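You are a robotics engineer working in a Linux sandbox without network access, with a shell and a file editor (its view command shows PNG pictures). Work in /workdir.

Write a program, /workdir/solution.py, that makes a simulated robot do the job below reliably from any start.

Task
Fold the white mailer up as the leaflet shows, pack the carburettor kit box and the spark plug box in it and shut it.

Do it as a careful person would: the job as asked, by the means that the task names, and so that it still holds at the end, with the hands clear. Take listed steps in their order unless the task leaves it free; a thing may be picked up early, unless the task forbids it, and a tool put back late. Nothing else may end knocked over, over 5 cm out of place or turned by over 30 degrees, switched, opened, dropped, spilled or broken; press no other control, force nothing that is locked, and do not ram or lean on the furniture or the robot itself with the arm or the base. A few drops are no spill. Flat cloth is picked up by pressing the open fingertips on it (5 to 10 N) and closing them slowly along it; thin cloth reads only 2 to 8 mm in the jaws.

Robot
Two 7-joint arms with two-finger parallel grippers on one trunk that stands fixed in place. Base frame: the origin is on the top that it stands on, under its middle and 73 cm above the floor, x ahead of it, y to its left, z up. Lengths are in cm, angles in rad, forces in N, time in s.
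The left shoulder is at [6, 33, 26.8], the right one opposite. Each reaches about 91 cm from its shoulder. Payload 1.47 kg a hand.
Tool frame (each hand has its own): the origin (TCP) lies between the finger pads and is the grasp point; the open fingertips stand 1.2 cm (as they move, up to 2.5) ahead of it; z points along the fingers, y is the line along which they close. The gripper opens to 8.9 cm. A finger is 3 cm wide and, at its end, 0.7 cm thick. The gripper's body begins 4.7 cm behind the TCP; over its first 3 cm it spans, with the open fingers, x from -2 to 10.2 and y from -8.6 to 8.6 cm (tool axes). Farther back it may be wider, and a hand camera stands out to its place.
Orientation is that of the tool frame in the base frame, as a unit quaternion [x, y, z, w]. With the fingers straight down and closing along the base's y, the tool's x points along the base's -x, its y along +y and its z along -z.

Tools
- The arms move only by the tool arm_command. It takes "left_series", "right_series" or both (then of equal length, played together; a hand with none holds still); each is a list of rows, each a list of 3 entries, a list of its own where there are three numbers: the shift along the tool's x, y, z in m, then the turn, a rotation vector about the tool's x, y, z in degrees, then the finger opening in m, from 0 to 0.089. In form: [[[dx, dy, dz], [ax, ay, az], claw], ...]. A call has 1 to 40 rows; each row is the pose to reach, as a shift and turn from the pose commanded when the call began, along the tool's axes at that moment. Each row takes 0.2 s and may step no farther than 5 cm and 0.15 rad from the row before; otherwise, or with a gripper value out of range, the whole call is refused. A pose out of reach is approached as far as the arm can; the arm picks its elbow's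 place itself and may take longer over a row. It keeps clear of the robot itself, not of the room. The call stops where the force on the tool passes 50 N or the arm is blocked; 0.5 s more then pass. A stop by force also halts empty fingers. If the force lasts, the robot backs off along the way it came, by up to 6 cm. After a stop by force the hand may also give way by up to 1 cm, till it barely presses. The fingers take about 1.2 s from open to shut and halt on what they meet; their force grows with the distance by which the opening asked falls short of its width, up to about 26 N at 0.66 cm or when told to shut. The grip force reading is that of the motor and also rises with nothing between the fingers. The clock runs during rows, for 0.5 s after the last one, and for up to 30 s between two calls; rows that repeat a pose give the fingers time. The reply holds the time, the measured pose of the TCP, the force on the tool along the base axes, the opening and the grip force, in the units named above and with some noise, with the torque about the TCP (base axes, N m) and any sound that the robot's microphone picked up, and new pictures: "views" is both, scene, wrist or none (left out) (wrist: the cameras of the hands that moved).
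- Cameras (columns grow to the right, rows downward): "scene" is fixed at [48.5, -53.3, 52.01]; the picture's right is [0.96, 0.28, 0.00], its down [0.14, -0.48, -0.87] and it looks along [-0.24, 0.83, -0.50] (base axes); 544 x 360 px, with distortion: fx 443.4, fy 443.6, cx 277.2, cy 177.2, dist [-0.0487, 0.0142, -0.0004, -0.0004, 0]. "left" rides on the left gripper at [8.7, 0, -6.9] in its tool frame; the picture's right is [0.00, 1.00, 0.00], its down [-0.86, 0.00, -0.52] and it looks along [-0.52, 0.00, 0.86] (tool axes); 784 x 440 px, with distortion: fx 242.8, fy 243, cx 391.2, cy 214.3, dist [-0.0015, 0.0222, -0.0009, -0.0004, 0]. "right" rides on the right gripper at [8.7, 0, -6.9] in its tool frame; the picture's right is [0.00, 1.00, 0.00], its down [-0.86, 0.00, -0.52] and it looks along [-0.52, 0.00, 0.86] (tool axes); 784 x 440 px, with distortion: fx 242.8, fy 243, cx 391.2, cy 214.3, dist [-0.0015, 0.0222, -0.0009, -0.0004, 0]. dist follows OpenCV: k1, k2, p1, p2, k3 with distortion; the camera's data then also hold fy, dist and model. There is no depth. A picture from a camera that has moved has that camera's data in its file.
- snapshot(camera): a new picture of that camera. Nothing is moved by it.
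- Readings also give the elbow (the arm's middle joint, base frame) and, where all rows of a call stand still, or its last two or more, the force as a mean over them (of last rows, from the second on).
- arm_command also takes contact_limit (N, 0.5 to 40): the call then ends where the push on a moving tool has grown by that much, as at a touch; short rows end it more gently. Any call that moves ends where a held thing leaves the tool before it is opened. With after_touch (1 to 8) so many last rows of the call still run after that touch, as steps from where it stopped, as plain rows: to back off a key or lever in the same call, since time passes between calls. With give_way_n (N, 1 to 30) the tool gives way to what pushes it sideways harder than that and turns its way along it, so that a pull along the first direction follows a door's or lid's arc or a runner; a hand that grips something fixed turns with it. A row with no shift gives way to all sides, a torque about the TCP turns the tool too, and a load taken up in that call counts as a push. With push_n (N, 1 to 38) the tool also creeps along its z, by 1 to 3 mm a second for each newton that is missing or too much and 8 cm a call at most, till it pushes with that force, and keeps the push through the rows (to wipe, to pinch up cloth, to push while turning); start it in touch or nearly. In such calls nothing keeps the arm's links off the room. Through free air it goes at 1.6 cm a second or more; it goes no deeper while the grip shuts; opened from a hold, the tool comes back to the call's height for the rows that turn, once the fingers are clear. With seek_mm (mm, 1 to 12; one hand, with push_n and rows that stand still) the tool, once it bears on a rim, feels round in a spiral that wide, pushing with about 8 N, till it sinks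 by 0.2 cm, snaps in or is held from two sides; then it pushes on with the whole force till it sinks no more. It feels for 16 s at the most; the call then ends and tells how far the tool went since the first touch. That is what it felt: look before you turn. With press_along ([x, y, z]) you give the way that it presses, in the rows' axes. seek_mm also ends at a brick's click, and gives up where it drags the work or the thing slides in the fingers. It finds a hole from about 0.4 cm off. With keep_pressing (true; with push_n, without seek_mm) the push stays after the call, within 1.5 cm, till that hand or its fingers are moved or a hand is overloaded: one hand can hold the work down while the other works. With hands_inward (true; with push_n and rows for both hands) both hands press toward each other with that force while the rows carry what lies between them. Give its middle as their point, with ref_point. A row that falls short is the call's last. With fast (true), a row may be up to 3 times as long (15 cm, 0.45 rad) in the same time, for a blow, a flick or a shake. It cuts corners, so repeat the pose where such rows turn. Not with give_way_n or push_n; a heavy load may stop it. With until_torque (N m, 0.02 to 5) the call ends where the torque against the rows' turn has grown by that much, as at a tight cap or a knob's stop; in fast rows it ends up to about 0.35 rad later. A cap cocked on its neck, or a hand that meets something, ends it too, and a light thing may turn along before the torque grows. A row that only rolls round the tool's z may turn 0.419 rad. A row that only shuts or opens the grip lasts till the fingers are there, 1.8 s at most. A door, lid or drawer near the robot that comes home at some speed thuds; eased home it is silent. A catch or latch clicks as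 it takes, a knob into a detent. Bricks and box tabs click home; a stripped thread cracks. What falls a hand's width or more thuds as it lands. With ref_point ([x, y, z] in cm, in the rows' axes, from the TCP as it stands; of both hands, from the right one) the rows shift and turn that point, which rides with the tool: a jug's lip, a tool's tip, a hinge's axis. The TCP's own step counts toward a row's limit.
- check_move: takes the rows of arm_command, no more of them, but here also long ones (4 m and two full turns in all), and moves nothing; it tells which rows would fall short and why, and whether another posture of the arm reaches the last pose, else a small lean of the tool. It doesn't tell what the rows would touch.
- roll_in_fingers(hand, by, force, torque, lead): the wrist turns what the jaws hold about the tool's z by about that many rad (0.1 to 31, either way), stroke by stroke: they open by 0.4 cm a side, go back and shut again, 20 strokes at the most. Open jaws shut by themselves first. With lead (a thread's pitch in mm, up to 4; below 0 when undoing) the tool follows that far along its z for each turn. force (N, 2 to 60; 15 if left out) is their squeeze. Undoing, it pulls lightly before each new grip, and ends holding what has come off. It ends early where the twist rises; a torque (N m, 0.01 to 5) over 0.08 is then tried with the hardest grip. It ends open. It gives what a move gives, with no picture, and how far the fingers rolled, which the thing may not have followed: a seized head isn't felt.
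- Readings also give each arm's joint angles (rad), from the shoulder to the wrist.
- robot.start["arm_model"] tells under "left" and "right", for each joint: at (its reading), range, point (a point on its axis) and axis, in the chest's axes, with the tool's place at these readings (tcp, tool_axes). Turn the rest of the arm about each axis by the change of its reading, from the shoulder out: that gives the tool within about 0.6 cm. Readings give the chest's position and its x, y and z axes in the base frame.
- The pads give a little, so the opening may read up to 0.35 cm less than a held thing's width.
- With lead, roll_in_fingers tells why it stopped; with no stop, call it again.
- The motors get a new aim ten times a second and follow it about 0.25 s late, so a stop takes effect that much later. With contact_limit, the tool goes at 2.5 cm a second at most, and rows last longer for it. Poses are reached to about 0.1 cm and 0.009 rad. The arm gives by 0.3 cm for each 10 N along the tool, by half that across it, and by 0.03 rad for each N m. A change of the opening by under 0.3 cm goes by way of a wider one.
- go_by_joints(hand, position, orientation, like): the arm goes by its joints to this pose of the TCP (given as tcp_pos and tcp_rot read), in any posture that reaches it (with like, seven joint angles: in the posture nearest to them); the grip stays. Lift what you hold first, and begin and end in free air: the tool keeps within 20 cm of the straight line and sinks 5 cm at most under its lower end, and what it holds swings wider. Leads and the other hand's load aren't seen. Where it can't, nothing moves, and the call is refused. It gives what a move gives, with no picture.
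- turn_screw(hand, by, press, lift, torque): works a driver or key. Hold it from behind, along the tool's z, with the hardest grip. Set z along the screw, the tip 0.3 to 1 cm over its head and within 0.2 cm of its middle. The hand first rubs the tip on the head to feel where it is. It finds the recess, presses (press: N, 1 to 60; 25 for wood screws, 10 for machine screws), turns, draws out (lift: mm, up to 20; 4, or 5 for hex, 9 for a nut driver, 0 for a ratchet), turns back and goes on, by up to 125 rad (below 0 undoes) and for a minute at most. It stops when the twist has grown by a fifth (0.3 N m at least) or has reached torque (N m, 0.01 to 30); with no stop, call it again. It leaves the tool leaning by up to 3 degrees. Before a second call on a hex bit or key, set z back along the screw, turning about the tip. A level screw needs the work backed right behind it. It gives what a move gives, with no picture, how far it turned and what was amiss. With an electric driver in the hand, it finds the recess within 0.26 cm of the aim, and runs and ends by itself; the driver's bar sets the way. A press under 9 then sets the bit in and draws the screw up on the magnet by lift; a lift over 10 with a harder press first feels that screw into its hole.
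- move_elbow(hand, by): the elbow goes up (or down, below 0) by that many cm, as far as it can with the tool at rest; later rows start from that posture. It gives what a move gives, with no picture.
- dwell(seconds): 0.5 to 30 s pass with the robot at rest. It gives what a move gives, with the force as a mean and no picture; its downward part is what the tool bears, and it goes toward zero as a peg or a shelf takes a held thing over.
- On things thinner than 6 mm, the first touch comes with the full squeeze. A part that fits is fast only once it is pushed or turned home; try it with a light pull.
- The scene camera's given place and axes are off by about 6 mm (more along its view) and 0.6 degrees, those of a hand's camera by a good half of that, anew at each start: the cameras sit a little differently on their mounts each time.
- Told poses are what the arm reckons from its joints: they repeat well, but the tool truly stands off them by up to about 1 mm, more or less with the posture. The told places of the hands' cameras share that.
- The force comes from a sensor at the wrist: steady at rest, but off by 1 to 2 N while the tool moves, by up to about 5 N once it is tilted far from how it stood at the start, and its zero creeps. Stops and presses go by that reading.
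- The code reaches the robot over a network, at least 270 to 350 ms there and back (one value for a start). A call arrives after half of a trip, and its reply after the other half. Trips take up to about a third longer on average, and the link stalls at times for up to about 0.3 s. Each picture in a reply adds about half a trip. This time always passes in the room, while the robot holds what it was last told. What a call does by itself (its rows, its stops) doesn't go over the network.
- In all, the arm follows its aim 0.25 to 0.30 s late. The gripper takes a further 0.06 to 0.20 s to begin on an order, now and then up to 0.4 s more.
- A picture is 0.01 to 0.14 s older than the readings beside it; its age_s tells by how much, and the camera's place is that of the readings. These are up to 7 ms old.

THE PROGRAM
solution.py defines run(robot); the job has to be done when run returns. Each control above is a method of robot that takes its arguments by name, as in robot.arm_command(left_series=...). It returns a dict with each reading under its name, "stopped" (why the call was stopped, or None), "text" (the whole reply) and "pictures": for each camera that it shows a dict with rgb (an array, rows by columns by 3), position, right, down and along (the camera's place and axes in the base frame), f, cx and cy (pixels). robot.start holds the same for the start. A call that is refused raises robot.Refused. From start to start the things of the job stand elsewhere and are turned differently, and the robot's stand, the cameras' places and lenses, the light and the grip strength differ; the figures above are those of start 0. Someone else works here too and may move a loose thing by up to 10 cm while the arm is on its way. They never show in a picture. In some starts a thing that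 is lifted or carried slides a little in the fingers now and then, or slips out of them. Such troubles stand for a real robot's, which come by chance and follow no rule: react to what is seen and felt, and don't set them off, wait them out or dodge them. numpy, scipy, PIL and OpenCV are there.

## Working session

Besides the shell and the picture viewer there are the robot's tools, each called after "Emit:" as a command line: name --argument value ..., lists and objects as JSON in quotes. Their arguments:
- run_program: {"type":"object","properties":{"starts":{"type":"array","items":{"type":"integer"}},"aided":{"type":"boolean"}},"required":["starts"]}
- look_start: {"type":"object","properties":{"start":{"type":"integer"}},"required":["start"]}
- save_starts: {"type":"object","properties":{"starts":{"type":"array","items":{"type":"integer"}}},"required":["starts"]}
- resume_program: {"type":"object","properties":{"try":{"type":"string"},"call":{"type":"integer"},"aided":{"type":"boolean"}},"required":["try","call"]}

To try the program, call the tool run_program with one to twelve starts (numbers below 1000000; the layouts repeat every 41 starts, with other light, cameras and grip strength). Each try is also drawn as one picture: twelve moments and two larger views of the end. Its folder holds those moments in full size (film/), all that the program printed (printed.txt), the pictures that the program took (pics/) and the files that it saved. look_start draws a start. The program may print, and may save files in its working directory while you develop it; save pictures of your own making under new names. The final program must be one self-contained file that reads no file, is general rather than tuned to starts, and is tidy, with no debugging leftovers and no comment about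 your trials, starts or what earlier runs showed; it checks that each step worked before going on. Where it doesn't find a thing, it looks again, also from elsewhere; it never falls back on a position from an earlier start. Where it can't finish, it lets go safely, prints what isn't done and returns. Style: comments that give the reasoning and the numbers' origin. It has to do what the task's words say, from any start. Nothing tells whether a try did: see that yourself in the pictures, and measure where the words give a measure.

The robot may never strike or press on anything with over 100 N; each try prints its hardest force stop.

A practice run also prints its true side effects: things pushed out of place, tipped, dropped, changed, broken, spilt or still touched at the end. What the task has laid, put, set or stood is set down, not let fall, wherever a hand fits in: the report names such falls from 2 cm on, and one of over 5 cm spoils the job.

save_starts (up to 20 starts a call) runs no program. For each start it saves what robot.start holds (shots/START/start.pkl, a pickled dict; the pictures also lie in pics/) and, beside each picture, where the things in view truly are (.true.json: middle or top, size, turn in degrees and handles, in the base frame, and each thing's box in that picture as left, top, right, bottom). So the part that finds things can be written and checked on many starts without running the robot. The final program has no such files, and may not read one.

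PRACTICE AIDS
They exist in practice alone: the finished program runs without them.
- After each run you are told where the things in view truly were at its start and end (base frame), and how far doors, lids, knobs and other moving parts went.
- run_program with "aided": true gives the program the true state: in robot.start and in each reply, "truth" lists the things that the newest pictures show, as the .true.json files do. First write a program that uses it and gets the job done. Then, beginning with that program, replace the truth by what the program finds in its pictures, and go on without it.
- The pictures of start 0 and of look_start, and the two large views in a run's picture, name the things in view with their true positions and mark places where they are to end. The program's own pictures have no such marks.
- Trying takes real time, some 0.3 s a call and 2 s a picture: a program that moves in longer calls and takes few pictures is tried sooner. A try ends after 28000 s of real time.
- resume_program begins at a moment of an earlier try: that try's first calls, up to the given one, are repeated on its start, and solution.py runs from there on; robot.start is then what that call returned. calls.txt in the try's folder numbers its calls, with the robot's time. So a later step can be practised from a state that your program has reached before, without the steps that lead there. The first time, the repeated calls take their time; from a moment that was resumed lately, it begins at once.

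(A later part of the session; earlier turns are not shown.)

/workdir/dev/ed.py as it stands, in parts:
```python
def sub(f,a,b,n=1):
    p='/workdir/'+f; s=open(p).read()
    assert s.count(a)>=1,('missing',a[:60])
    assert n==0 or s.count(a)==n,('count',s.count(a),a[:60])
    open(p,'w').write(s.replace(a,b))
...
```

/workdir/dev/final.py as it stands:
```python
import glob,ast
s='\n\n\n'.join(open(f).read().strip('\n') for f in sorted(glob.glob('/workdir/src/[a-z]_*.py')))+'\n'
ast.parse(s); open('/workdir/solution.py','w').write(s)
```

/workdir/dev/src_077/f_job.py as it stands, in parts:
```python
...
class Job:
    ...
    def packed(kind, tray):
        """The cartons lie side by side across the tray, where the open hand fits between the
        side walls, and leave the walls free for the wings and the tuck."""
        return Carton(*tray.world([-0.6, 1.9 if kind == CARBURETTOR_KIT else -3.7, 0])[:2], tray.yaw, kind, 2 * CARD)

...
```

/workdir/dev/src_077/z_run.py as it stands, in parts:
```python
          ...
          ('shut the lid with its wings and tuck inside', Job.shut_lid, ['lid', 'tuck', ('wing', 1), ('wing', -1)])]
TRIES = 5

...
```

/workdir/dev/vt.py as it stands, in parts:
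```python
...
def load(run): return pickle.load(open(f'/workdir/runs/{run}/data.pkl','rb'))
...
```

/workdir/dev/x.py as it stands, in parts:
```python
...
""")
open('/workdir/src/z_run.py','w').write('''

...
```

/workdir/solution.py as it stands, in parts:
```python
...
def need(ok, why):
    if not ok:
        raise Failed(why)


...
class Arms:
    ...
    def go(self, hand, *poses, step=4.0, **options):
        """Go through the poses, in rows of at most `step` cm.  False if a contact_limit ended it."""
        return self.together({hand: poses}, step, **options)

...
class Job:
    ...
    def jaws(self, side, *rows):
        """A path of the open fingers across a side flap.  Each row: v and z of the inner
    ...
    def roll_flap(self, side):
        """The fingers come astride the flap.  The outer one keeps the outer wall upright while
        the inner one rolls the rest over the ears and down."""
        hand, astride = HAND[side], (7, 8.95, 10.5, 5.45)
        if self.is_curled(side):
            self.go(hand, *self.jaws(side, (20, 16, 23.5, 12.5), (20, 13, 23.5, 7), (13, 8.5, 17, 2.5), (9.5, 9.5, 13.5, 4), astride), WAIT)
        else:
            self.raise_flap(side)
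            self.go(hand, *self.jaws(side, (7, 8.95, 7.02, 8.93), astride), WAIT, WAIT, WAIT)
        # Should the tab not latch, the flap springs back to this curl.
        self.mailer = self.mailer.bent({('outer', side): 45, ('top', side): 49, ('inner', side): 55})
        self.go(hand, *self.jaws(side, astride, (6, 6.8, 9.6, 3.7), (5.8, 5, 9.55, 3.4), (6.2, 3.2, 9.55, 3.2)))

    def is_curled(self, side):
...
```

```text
truly, parts that move: white mailer left front ear turns from 90 (shut) to 0 (open) degrees: -0 at the start, -0 to 168.2 on the way, 89.4 at the end; white mailer right front ear turns from 90 (shut) to 0 (open) degrees: -0 at the start, -0 to 168.7 on the way, 89.4 at the end; white mailer right inner wall turns from 90 (shut) to 0 (open) degrees: -0 at the start, -0 to 109.3 on the way, 88.1 at the end; white mailer right wall top turns from 90 (shut) to 0 (open) degrees: -0 at the start, -0 to 99 on the way, 91.2 at the end; white mailer left wall top turns from 90 (shut) to 0 (open) degrees: -0 at the start, -0 to 96.6 on the way, 93.3 at the end; white mailer front wall turns from 90 (shut) to 0 (open) degrees: 0 at the start, -23.8 to 111.9 on the way, 84.4 at the end; white mailer left outer wall turns from 90 (shut) to 0 (open) degrees: -0 at the start, -2.6 to 90.6 on the way, 89.6 at the end; white mailer left inner wall turns from 90 (shut) to 0 (open) degrees: -0 at the start, -0 to 109.6 on the way, 86.1 at the end
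The mailer is folded, packed and shut.

start 53: the program ran to its end; ended at 629 s after 266 calls; force stops 0; side effects: none; picture: runs/077_start53/film.png
truly, at the start (base frame, cm): white mailer middle [25.7, 4.9, 0.2], turned 93.0 degrees; carburettor kit box middle [25.3, 32.6, 0.9], turned -18.0 degrees; white mailer inside top [25.3, 4.9, 0.3], turned 93.0 degrees; spark plug box middle [17.1, -28.6, 1.1], turned -62.0 degrees; white mailer right front ear middle [33.3, 16.5, 0.2], turned to -0.0 degrees (shut 90.0, open 0.0); white mailer left front ear middle [34.4, -6.0, 0.2], turned to -0.0 degrees (shut 90.0, open 0.0); white mailer right inner wall middle [24.8, 24.3, 0.2], turned to -0.0 degrees (shut 90.0, open 0.0); white mailer right wall top middle [24.9, 20.9, 0.2], turned to -0.0 degrees (shut 90.0, open 0.0); white mailer left wall top middle [26.5, -11.1, 0.2], turned to -0.0 degrees (shut 90.0, open 0.0); white mailer left outer wall middle [26.3, -7.6, 0.2], turned to -0.0 degrees (shut 90.0, open 0.0); white mailer left inner wall middle [26.6, -14.5, 0.2], turned to -0.0 degrees (shut 90.0, open 0.0); white mailer right outer wall middle [25.1, 17.4, 0.2], turned to -0.0 degrees (shut 90.0, open 0.0); white mailer front wall middle [34.0, 5.3, 0.2], turned to 0.0 degrees (shut 90.0, open 0.0); white mailer left back ear middle [18.1, -6.7, 0.2], turned to 0.0 degrees (shut 90.0, open 0.0); white mailer right back ear middle [17.0, 15.7, 0.2], turned to 0.0 degrees (shut 90.0, open 0.0); white mailer back wall middle [17.4, 4.5, 0.2], turned to -0.0 degrees (shut 90.0, open 0.0)
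truly, at the end (base frame, cm): white mailer left wall top middle [27.3, -12.2, 6.4], turned to 93.4 degrees (shut 90.0, open 0.0); white mailer left outer wall middle [27.3, -12.5, 3.3], turned to 89.6 degrees (shut 90.0, open 0.0); white mailer left front ear middle [30.5, -12.1, 3.4], turned to 89.4 degrees (shut 90.0, open 0.0); white mailer left lid wing middle [27.1, -11.4, 3.9], turned to 89.0 degrees (shut 90.0, open 0.0); white mailer left inner wall middle [27.3, -11.8, 3.3], turned to 86.0 degrees (shut 90.0, open 0.0); white mailer right wall top middle [26.9, 5.9, 6.4], turned to 91.2 degrees (shut 90.0, open 0.0); white mailer right outer wall middle [26.9, 6.2, 3.3], turned to 89.6 degrees (shut 90.0, open 0.0); white mailer right front ear middle [30.1, 5.9, 3.4], turned to 89.4 degrees (shut 90.0, open 0.0); white mailer right inner wall middle [26.9, 5.5, 3.4], turned to 88.2 degrees (shut 90.0, open 0.0); white mailer right lid wing middle [26.7, 5.1, 3.9], turned to 89.0 degrees (shut 90.0, open 0.0); white mailer lid middle [27.0, -3.1, 6.2], turned to 91.4 degrees (shut 90.0, open 0.0); white mailer tuck flap middle [32.0, -3.0, 3.2], turned to 88.0 degrees (shut 90.0, open 0.0); white mailer front wall middle [32.5, -3.0, 3.3], turned to 84.5 degrees (shut 90.0, open 0.0); white mailer back wall middle [22.0, -3.2, 3.3], turned to 91.2 degrees (shut 90.0, open 0.0); washing basket middle [2.5, 58.0, 4.3], turned 90.0 degrees; blue t-shirt middle [1.7, 60.3, 4.8], its own corners (two of the hem, then the upper outer ends) [[-7.7, 59.4, 0.8], [2.8, 62.2, 0.6], [-6.3, 47.4, 1.6], [-5.2, 66.2, 0.5]], the middle of its top edge [12.7, 57.0, 0.9], 12% lying open
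truly, parts that move: white mailer right front ear turns from 90 (shut) to 0 (open) degrees: -0 at the start, -0 to 169.1 on the way, 89.4 at the end; white mailer left front ear turns from 90 (shut) to 0 (open) degrees: -0 at the start, -0 to 167.8 on the way, 89.4 at the end; white mailer right inner wall turns from 90 (shut) to 0 (open) degrees: -0 at the start, -0 to 109.4 on the way, 88.2 at the end; white mailer right wall top turns from 90 (shut) to 0 (open) degrees: -0 at the start, -0 to 97.9 on the way, 91.2 at the end; white mailer left wall top turns from 90 (shut) to 0 (open) degrees: -0 at the start, -0 to 98 on the way, 93.4 at the end; white mailer left outer wall turns from 90 (shut) to 0 (open) degrees: -0 at the start, -2.7 to 90.6 on the way, 89.6 at the end; white mailer left inner wall turns from 90 (shut) to 0 (open) degrees: -0 at the start, -0 to 109.6 on the way, 86 at the end; white mailer right outer wall turns from 90 (shut) to 0 (open) degrees: -0 at the start, -0 to 90.6 on the way, 89.6 at the end
The mailer is folded, packed and shut.
```

```bash
cd /workdir; python - <<'E'
from PIL import Image
import glob
S=[64,51,79,61,63,69,70,74,75,78,80,53]
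im=Image.open('runs/077_start64/film.png'); print(im.size)
E
ls runs/077_start79 runs/077_start79/film; cat runs/077_start79/printed.txt; grep -n -i -E "stop|force" runs/077_start79/calls.txt | head; head -3 runs/077_start79/calls.txt
```

```text
(1280, 1000)
runs/077_start79:
calls.txt
film
film.png
pics
printed.txt
solution.py

runs/077_start79/film:
00_0s.png
01_33s.png
02_91s.png
03_125s.png
04_195s.png
05_262s.png
06_371s.png
07_467s.png
08_650s.png
09_805s.png
10_1050s.png
11_1105s.png
Trouble: stopped in row 9 (left hand): the force on the tool passed its limit at 63 N (the readings are from after the stop); the commanded pose is now the measured one.
The mailer is folded, packed and shut.
1 2.9 s go_by_joints
2 4.0 s arm_command
3 7.7 s go_by_joints
```

View /workdir/runs/077_start79/film.png

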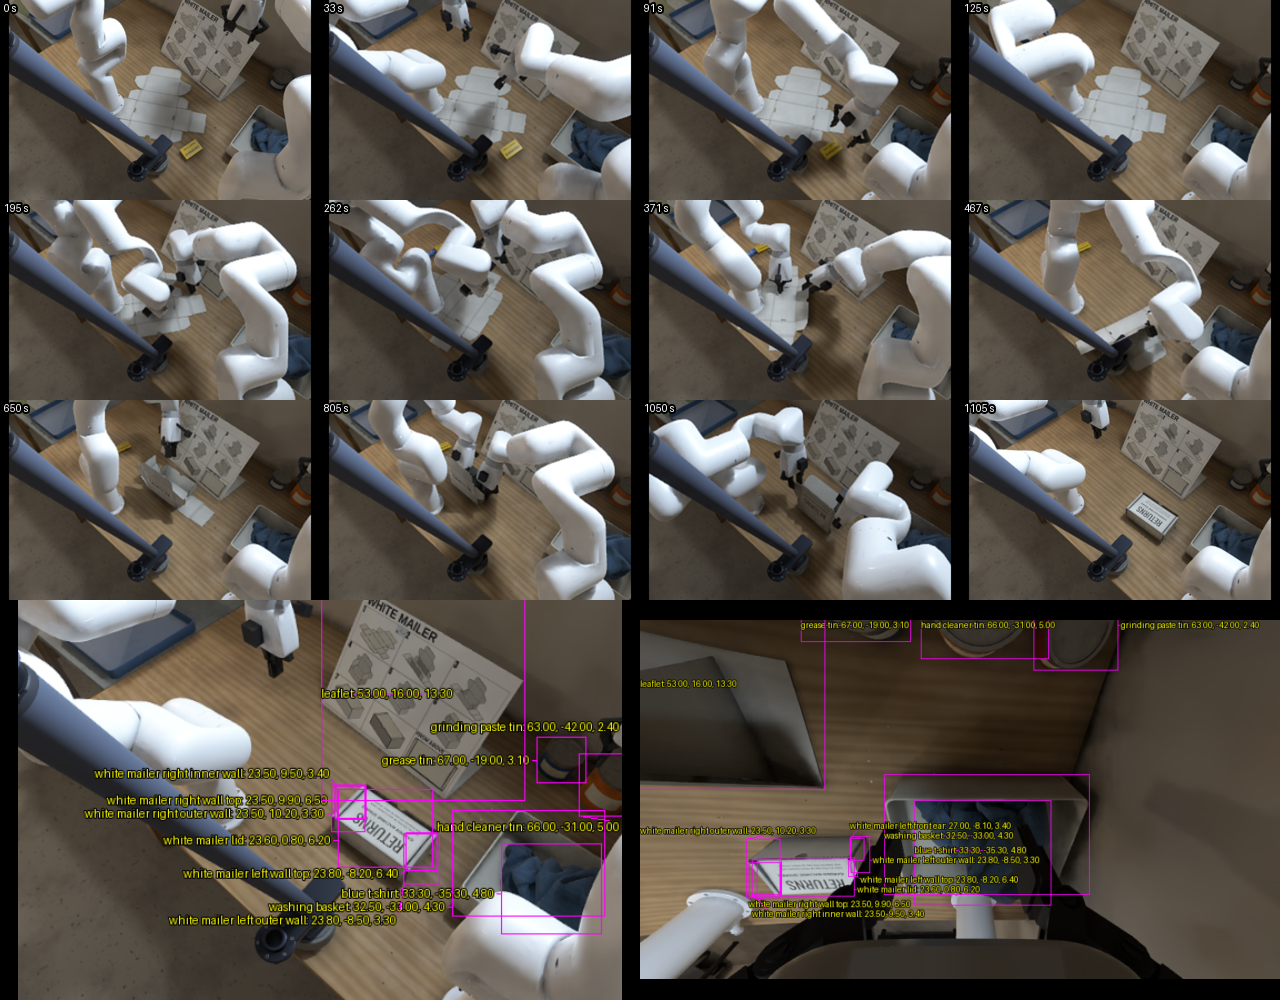

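```bash
cd /workdir; cat > dev/packed.py <<'E'
import sys,glob,json,numpy as np
from PIL import Image,ImageDraw
run=sys.argv[1]; S=sys.argv[2:]
W,H=392,220; out=Image.new('RGB',(W*4,H*((len(S)+1)//2)))
for i,s in enumerate(S):
    best=None
    for f in sorted(glob.glob(f'runs/{run}_start{s}/pics/*_left.json')):
        j=json.load(open(f)); j=j.get('camera',j)
        p=np.array(j['position']); a=np.array(j['along'])
        if 22<p[2]*(100 if abs(p).max()<2 else 1)<24 and abs(a[2]+0.78)<0.03: best=f
    x,y=(i%2)*2*W,(i//2)*H
    if best: out.paste(Image.open(best[:-4]+'png').crop((300,0,784,272)).resize((W,H)),(x,y))
    last=sorted(glob.glob(f'runs/{run}_start{s}/film/*.png'))[-1]
    out.paste(Image.open(last).resize((W,H)),(x+W,y)); ImageDraw.Draw(out).text((x+3,y+3),f'{s} {best and best[-13:]}',fill='yellow')
out.save('dev/packed.png')
E
cat runs/077_start79/pics/000_left.json | head -40 | tr -d ' \n'; echo; python dev/packed.py 077 64 51 79 61 63 69 70 74 75 78 80 53
awk '{printf "%s:%s%s ", $1, int($2), substr($4,1,1)}' runs/077_start79/calls.txt | fold -w 4000 | cut -c1-4000 | sed 's/.* 140:/140:/' | head -c 2400
```

```text
{"position":[-1.81,72.87,41.2],"right":[0.0006,1.0,-0.0015],"down":[0.856,0.0003,0.5169],"along":[0.5169,-0.0016,-0.856],"f":242.8,"cx":391.2,"cy":214.3,"fy":243.0,"dist":[-0.0015,0.0222,-0.0009,-0.0004,0],"model":"radial","age_s":0.034}
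140:417g 141:419g 142:421a 143:421s 144:422s 145:423a 146:425a 147:427a 148:429a 149:431a 150:433a 151:437a 152:439a 153:441g 154:444g 155:446a 156:467d 157:475a 158:477a 159:479a 160:482d 161:483a 162:486a 163:487a 164:490a 165:494a 166:494s 167:495s 168:498a 169:498s 170:498s 171:500a 172:503a 173:506a 174:509a 175:510a 176:511a 177:511s 178:512s 179:517a 180:520d 181:526a 182:529d 183:532a 184:534a 185:534s 186:535s 187:540a 188:544a 189:547a 190:550a 191:552a 192:554a 193:555s 194:555s 195:558a 196:558s 197:559s 198:561a 199:561s 200:562s 201:564a 202:565s 203:565s 204:571a 205:573d 206:580a 207:583d 208:586a 209:588a 210:589a 211:590a 212:592a 213:595a 214:597a 215:600a 216:603a 217:604a 218:606a 219:607a 220:609g 221:610a 222:613g 223:615g 224:617a 225:617s 226:617s 227:650a 228:650s 229:651s 230:653a 231:656a 232:659a 233:660a 234:662a 235:663a 236:667a 237:667s 238:667s 239:673a 240:676d 241:683a 242:686d 243:689a 244:691a 245:691s 246:692s 247:697a 248:701a 249:704a 250:707a 251:709a 252:712a 253:712s 254:713s 255:721a 256:725a 257:727a 258:729a 259:731a 260:733a 261:737a 262:738a 263:740a 264:742a 265:744a 266:745a 267:747a 268:749a 269:751a 270:755a 271:756a 272:759a 273:760a 274:762a 275:764a 276:765a 277:769a 278:771a 279:773a 280:775a 281:775s 282:775s 283:780a 284:783d 285:786a 286:788a 287:789a 288:791a 289:793a 290:797a 291:799a 292:802a 293:805a 294:806a 295:809a 296:810a 297:812a 298:816a 299:817a 300:820a 301:822a 302:823a 303:825a 304:826a 305:828a 306:830a 307:832a 308:834a 309:838a 310:840a 311:842a 312:844a 313:846a 314:847a 315:849a 316:851a 317:851s 318:852s 319:854g 320:856g 321:858g 322:860a 323:860s 324:861s 325:864a 326:867a 327:869a 328:872a 329:875a 330:877g 331:880g 332:881a 333:883a 334:883s 335:885a 336:887g 337:890g 338:891a 339:891s 340:894a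 341:896g 342:899g 343:900a 344:901s 345:903a 346:908a 347:910a 348:919a 349:919s 350:919s 351:923a 352:926a 353:928a 354:930a 355:932a 356:934a 357:938a 358:938s 359:938s 360:941g 361:943g 362:944g 363:946g 364:948a 365:949a 366:950s 367:952a 368:957a 369:959a 370:963a 371:964s 372:964s 373:968a 374:971a 375:973a 376:975a 377:976a 378:978a 379:981a 380:981s 381:982s 382:984g 383:987g 384:988g 385:991a 386:991s 387:992s 388:994a 389:997a 390:1001a 391:1003a 392:1008a 393:1008s 394:1009s 395:1010a 396:1014a 397:1016a 398:1022a 399:1025a 400:1030a 401:1032a 402:1035a 403:1037g 404:1038a 
```

View /workdir/dev/packed.png

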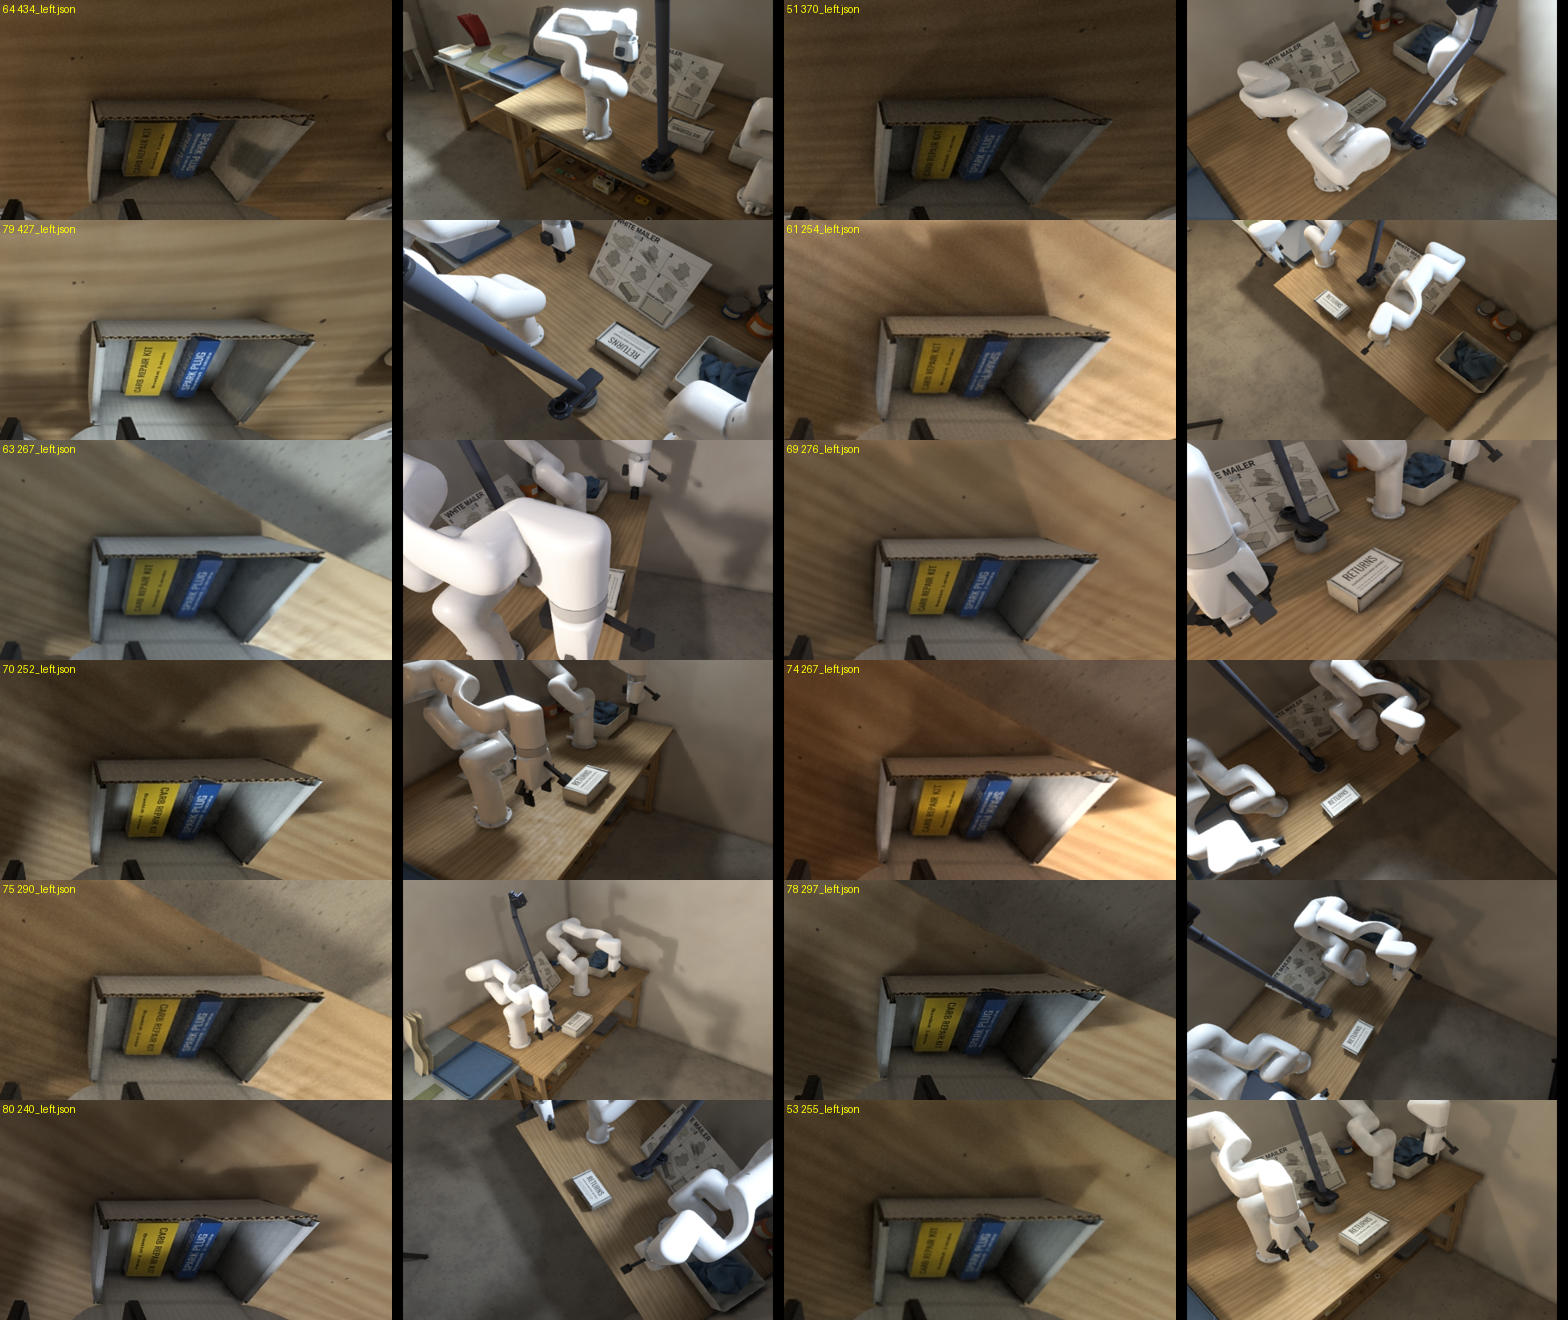

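```bash
cd /workdir; awk '{printf "%s:%s%s ", $1, int($2), substr($4,1,1)}' runs/077_start64/calls.txt | sed 's/.* 120:/120:/' | head -c 1250; echo; ls runs/077_start64/pics | grep png | tr '\n' ' ' | sed 's/.png//g' | head -c 1200; echo; echo 79; ls runs/077_start79/pics | grep png | tr '\n' ' ' | sed 's/.png//g' | sed 's/.* 1[5-7][0-9]_[a-z]* //' | head -c 600; echo; grep -h -A1 -B1 -E "true_up" runs/076_start{10,23,38,13,19,21,25}/log.txt | grep sup | cut -c1-140; grep -h roll_flap runs/076_start{38,13}/log.txt | cut -c1-140
```

```text
120:479s 121:484g 122:487g 123:489g 124:500g 125:502g 126:504g 127:507a 128:508a 129:510a 130:512a 131:514a 132:514s 133:515s 134:518a 135:521a 136:523a 137:524a 138:526a 139:527a 140:529a 141:532a 142:534a 143:536a 144:537a 145:540a 146:543a 147:545a 148:547a 149:549a 150:552g 151:554a 152:557g 153:559g 154:562a 155:562s 156:563s 157:595g 158:597a 159:599g 160:601g 161:604a 162:606a 163:608a 164:610a 165:612a 166:612s 167:613s 168:615a 169:619a 170:620a 171:621a 172:623a 173:625a 174:626a 175:628a 176:631a 177:632a 178:634a 179:636a 180:638a 181:641a 182:642a 183:645a 184:646a 185:650g 186:652a 187:654g 188:656g 189:659a 190:659s 191:660s 192:693g 193:695a 194:697g 195:699g 196:703a 197:704a 198:706a 199:708a 200:710a 201:710s 202:711s 203:714a 204:717a 205:719a 206:720a 207:722a 208:723a 209:725a 210:728a 211:730a 212:732a 213:733a 214:736a 215:737a 216:741g 217:744a 218:747a 219:749d 220:752a 221:756a 222:758g 223:760g 224:764a 225:764s 226:765s 227:767a 228:770a 229:772a 230:774a 231:778a 232:781g 233:783g 234:785a 235:785s 236:785s 237:788a 238:789a 239:791a 240:793a 241:795a 242:797a 243:801a 244:804a 245:806g 246:809g 247:811a 248:832d 249:840a 250:842a 251:844a 252:847d 253:848a 254:851a 255:852a 256:855a 257:859a 258:859s
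000_left 000_right 000_scene 006_left 007_right 009_left 012_left 015_left 019_right 021_right 024_right 031_left 061_left 062_right 079_left 080_right 096_left 097_right 114_left 115_right 130_left 131_right 146_left 147_right 161_left 162_right 185_left 186_right 197_left 198_right 222_left 223_right 234_left 235_right 259_left 260_right 270_right 271_left 295_right 296_left 298_left 299_right 306_right 307_left 314_right 315_left 323_left 324_right 353_right 354_left 379_left 380_right 385_left 386_right 397_left 402_left 403_right 411_left 412_right 420_left 425_left 426_right 434_left 435_right 440_left 441_right 448_left 449_right 462_left 463_right 484_left 485_right 
79
201_right 202_left 204_left 205_right 212_right 213_left 221_right 222_left 230_left 231_right 233_left 234_right 236_left 237_right 239_left 240_right 263_left 265_right 268_left 269_right 277_right 278_left 286_right 287_left 294_left 295_right 324_right 325_left 362_left 363_right 368_left 369_right 379_left 384_left 390_left 395_left 396_right 404_left 405_right 413_left 418_left 419_right 427_left 428_right 433_left 434_right 441_left 442_right 455_left 456_right 476_left 477_right 
186 true_up_walls sup 0.76 at [28.8, 17.3] 88 err u-0.12 v-0.12 y0.1 front=89/86 back=88/88
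258 true_up_walls sup 0.76 at [28.9, 17.6] 88 err u-0.12 v-0.06 y0.3 front=88/86 back=85/84
240 true_up_walls sup 0.71 at [28.9, 17.5] 88 err u-0.08 v-0.10 y0.1 front=87/86 back=84/84
120 true_up_walls sup 0.80 at [26.5, -3.0] 67 err u-0.03 v0.10 y0.4 front=89/88 back=87/87
122 true_up_walls sup 0.71 at [26.3, -3.0] 68 err u-0.22 v0.07 y-0.1 front=88/88 back=89/89
110 true_up_walls sup 0.60 at [26.4, -3.1] 67 err u-0.12 v-0.18 y0.2 front=84/88 back=90/90
111 true_up_walls sup 0.74 at [26.6, -3.0] 67 err u-0.11 v-0.24 y0.5 front=87/88 back=87/87
246 706.3 raise_flap:1450 roll_flap:1475 l[31.65, 44.07, 2.76] F[1.5, -0.3, -0.8] w0.0 q4=2.457 q7=-1.326 el[17.0, 40.0, 54.0] []
247 707.6 raise_flap:1451 roll_flap:1475 r[28.9, 7.73, 4.37] F[0.7, 0.5, 3.3] w0.32 q4=2.149 q7=0.749 el[19.0, -23.0, 52.0] []
248 708.9 raise_flap:1452 roll_flap:1475 l[31.5, 40.01, 2.78] F[1.8, 0.2, -1.1] w0.0 q4=2.566 q7=-1.295 el[16.0, 39.0, 54.0] []
249 710.4 raise_flap:1453 roll_flap:1475 l[31.48, 39.72, 3.76] F[1.7, 0.2, -1.5] w0.0 q4=2.578 q7=-1.267 el[15.0, 38.0, 55.0] r[28.92, 8.2, 
250 713.7 raise_flap:1454 roll_flap:1475 l[31.16, 26.13, 10.67] F[3.0, 1.3, 1.0] w0.0 q4=2.848 q7=-0.904 el[2.0, 33.0, 56.0] []
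251 716.2 roll_flap:1476 first_side:1525 l[31.12, 27.69, 8.79] F[1.4, 0.3, 1.9] w4.96 q4=2.829 q7=-0.995 el[5.0, 34.0, 56.0] []
252 720.1 roll_flap:1479 first_side:1525 l[31.1, 25.22, 5.65] F[2.1, -0.9, 2.4] w3.36 q4=2.958 q7=0.003 el[-1.0, 29.0, 56.0] []
273 765.0 raise_flap:1450 roll_flap:1475 r[26.91, -1.83, 2.75] F[0.1, -0.3, -0.2] w0.0 q4=2.735 q7=-1.204 el[12.0, -27.0, 55.0] []
274 766.1 raise_flap:1451 roll_flap:1475 l[25.44, 34.54, 4.71] F[0.7, -0.4, -0.3] w0.96 q4=2.803 q7=-0.255 el[7.0, 31.0, 57.0] []
275 767.2 raise_flap:1452 roll_flap:1475 r[26.95, 2.25, 2.78] F[0.0, -0.8, -0.1] w0.0 q4=2.627 q7=-1.196 el[13.0, -26.0, 55.0] []
276 768.8 raise_flap:1453 roll_flap:1475 l[25.42, 34.05, 4.44] F[1.0, 0.4, 0.7] w0.96 q4=2.815 q7=-0.101 el[6.0, 31.0, 56.0] r[27.05, 2.49, 
277 772.1 raise_flap:1454 roll_flap:1475 r[27.55, 16.25, 10.75] F[-0.1, -1.2, 2.9] w0.0 q4=2.262 q7=-0.721 el[12.0, -23.0, 54.0] []
278 774.6 roll_flap:1476 second_side:1557 r[27.52, 14.56, 8.86] F[-0.1, -0.6, 2.3] w4.96 q4=2.3 q7=-0.836 el[12.0, -23.0, 54.0] []
279 778.0 roll_flap:1479 second_side:1557 r[27.57, 17.05, 5.72] F[-0.3, 0.5, 1.6] w3.4 q4=1.925 q7=1.035 el[9.0, -15.0, 50.0] []
126 318.8 raise_flap:1450 roll_flap:1475 l[38.7, 21.05, 2.82] F[0.3, 0.7, 1.3] w0.0 q4=2.431 q7=-1.112 el[20.0, 34.0, 53.0] []
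127 319.9 raise_flap:1451 roll_flap:1475 r[23.0, -11.99, 4.13] F[1.0, -0.2, -0.1] w0.32 q4=2.866 q7=0.504 el[6.0, -32.0, 57.0] []
128 321.1 raise_flap:1452 roll_flap:1475 l[37.15, 17.35, 2.79] F[0.2, 0.9, 0.9] w0.0 q4=2.489 q7=-1.094 el[19.0, 33.0, 54.0] []
129 322.6 raise_flap:1453 roll_flap:1475 l[36.93, 17.0, 3.84] F[0.8, 1.3, 0.5] w0.0 q4=2.503 q7=-1.07 el[18.0, 33.0, 54.0] r[23.26, -11.55, 
130 325.9 raise_flap:1454 roll_flap:1475 l[31.78, 4.5, 10.71] F[1.8, 2.9, 2.0] w0.0 q4=2.595 q7=-0.796 el[10.0, 31.0, 56.0] []
131 328.3 roll_flap:1476 first_side:1525 l[32.41, 5.91, 8.89] F[1.0, 0.9, 3.2] w4.96 q4=2.588 q7=-0.862 el[11.0, 31.0, 56.0] []
132 332.1 roll_flap:1479 first_side:1525 l[31.39, 3.56, 5.61] F[-1.7, -1.3, 1.6] w3.39 q4=2.543 q7=0.501 el[11.0, 28.0, 56.0] []
154 380.4 raise_flap:1450 roll_flap:1475 r[38.27, -23.12, 2.82] F[2.3, -0.5, 0.4] w0.0 q4=2.421 q7=-1.251 el[20.0, -28.0, 53.0] []
155 381.5 raise_flap:1451 roll_flap:1475 l[22.17, 9.46, 4.75] F[-0.2, 0.5, 0.5] w0.96 q4=2.779 q7=0.447 el[7.0, 31.0, 57.0] []
156 382.6 raise_flap:1452 roll_flap:1475 r[36.79, -19.39, 2.88] F[2.2, -1.0, -0.3] w0.0 q4=2.489 q7=-1.208 el[18.0, -28.0, 54.0] []
157 384.1 raise_flap:1453 roll_flap:1475 l[22.36, 9.05, 4.46] F[-0.6, 0.9, 1.1] w0.96 q4=2.71 q7=0.6 el[8.0, 30.0, 56.0] r[36.59, -19.06, 3.
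158 387.4 raise_flap:1454 roll_flap:1475 r[31.64, -6.4, 10.74] F[3.4, -1.6, 2.2] w0.0 q4=2.634 q7=-0.792 el[9.0, -32.0, 56.0] []
159 389.9 roll_flap:1476 second_side:1557 r[32.17, -7.89, 8.89] F[2.0, -0.7, 1.9] w4.99 q4=2.628 q7=-0.883 el[11.0, -31.0, 56.0] []
160 393.8 roll_flap:1479 second_side:1557 r[31.31, -5.52, 5.67] F[0.0, -0.7, 0.2] w3.39 q4=2.599 q7=0.436 el[10.0, -29.0, 56.0] ['stopped in
161 394.9 roll_flap:1479 second_side:1557 r[31.22, -5.56, 5.71] F[0.6, -0.2, -0.1] w3.39 q4=2.601 q7=0.438 el[10.0, -29.0, 56.0] []
```

```bash
cd /workdir; python - <<'E'
from PIL import Image,ImageDraw
def mont(files,name,W=588,H=330):
    out=Image.new('RGB',(W*3,H*((len(files)+2)//3)))
    for i,f in enumerate(files):
        out.paste(Image.open(f'runs/{f}.png').resize((W,H)),((i%3)*W,(i//3)*H)); ImageDraw.Draw(out).text(((i%3)*W+3,(i//3)*H+3),f,fill='yellow')
    out.save(name)
mont([f'077_start79/pics/{n}' for n in ('230_left','231_right','239_left','240_right','263_left','265_right')],'dev/m79.png')
mont([f'077_start64/pics/{n}' for n in ('161_left','162_right','185_left','186_right','222_left','223_right')],'dev/m64.png')
E
```

```text
(no output)
```

View /workdir/dev/m79.png

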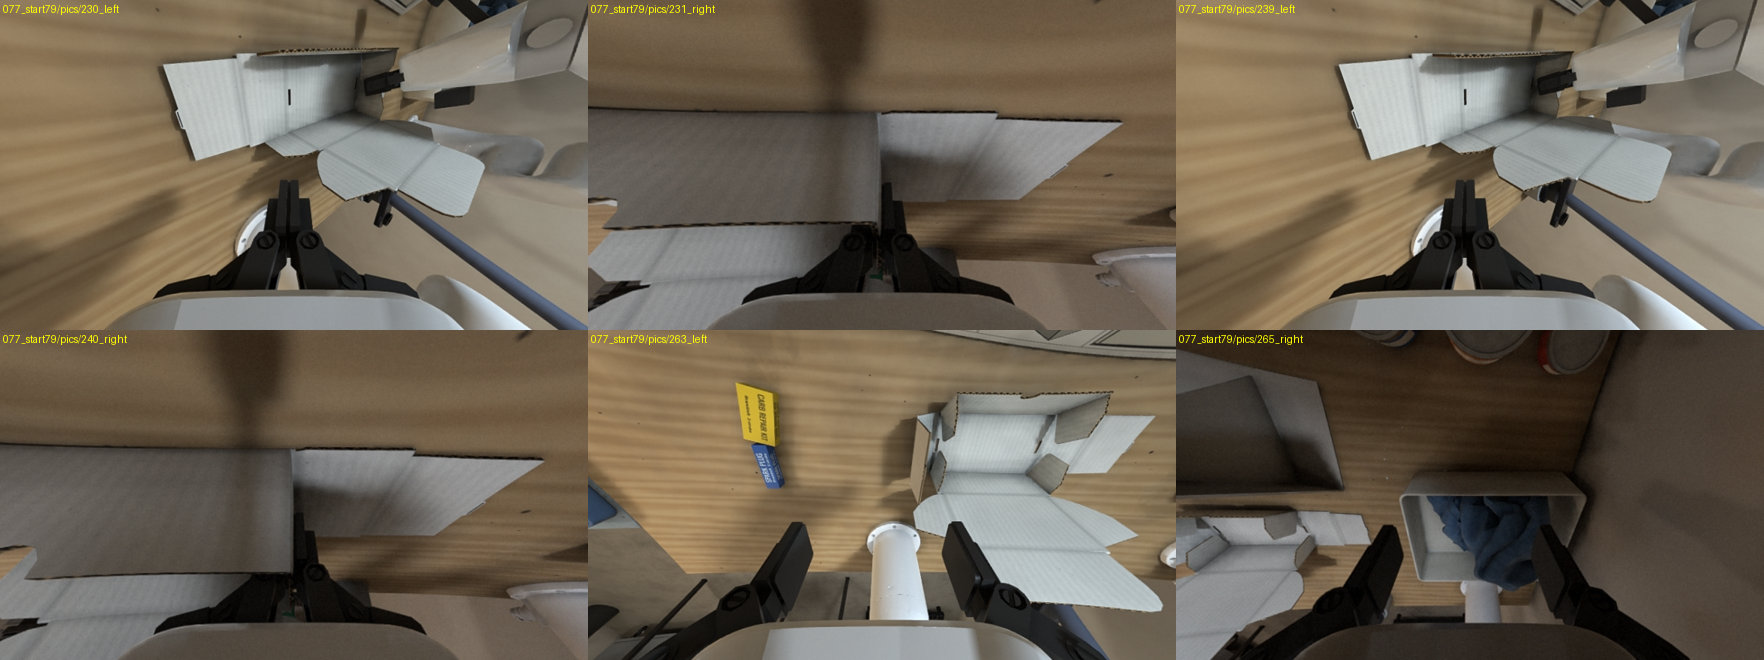

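View /workdir/dev/m64.png

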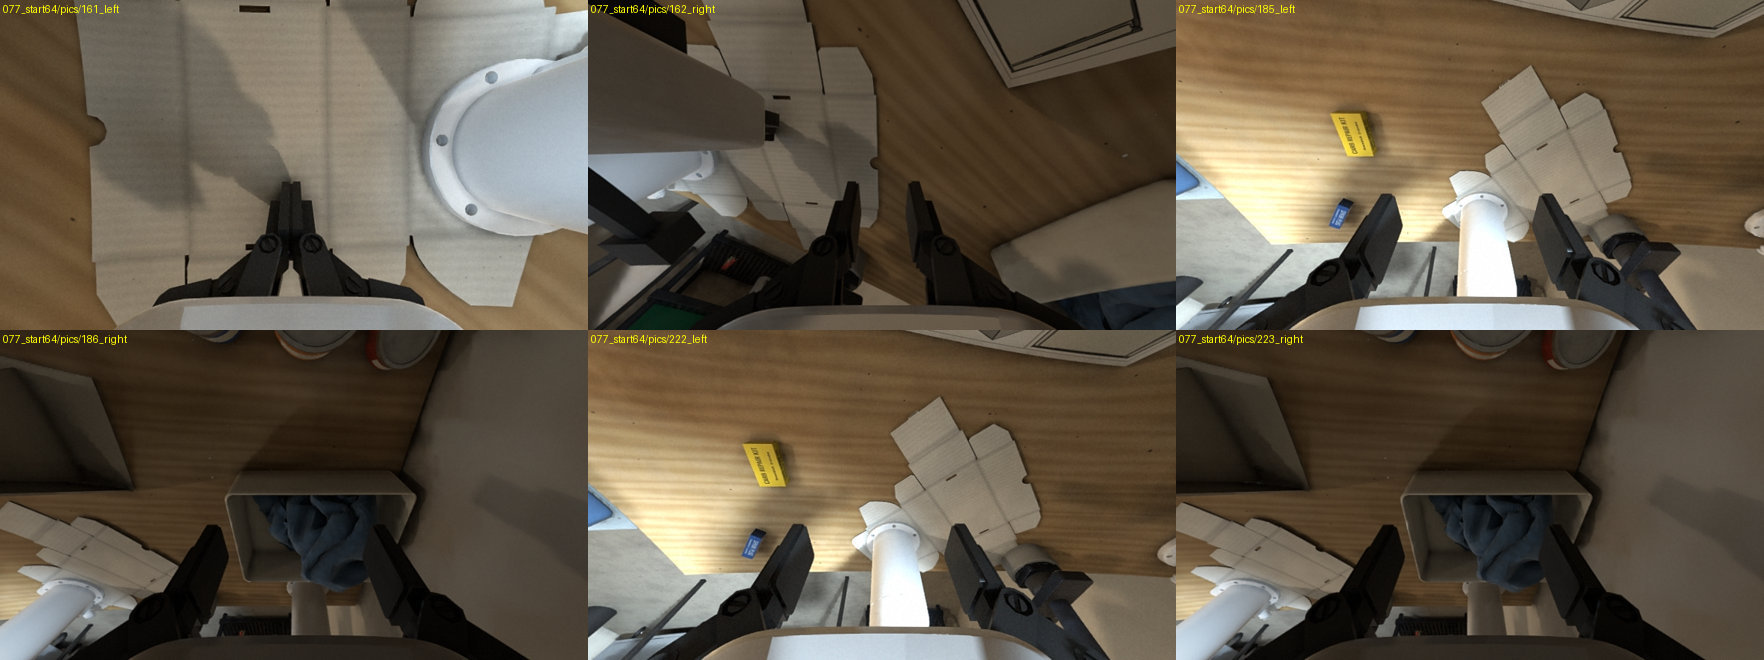

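```bash
cd /workdir/dev; python - <<'E'
from ed import *
sub(J,"""        self.go(hand, *self.jaws(side, astride, (6, 6.8, 9.6, 3.7), (5.8, 5, 9.55, 3.4), (6.2, 3.2, 9.55, 3.2)))
""","""        # Rolling takes a few newtons; far more means that the flap has caught on a wall.
        need(self.go(hand, *self.jaws(side, astride, (6, 6.8, 9.6, 3.7), (5.8, 5, 9.55, 3.4), (6.2, 3.2, 9.55, 3.2)), contact_limit=30),
             f'the {hand} side wall jams on its way down')
""")
sub('/workdir/src/z_run.py',"TRIES = 5","TRIES = 7")
E
cd ..; python dev/final.py; diff solution.py runs/077_start64/solution.py
```

```text
1483,1485c1483
<         # Rolling takes a few newtons; far more means that the flap has caught on a wall.
<         need(self.go(hand, *self.jaws(side, astride, (6, 6.8, 9.6, 3.7), (5.8, 5, 9.55, 3.4), (6.2, 3.2, 9.55, 3.2)), contact_limit=30),
<              f'the {hand} side wall jams on its way down')
---
>         self.go(hand, *self.jaws(side, astride, (6, 6.8, 9.6, 3.7), (5.8, 5, 9.55, 3.4), (6.2, 3.2, 9.55, 3.2)))
Traceback (most recent call last):
  File "<stdin>", line 7, in <module>
  File "/workdir/dev/ed.py", line 2, in sub
    p='/workdir/'+f; s=open(p).read()
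                       ~~~~^^^
FileNotFoundError: [Errno 2] No such file or directory: '/workdir//workdir/src/z_run.py'
```

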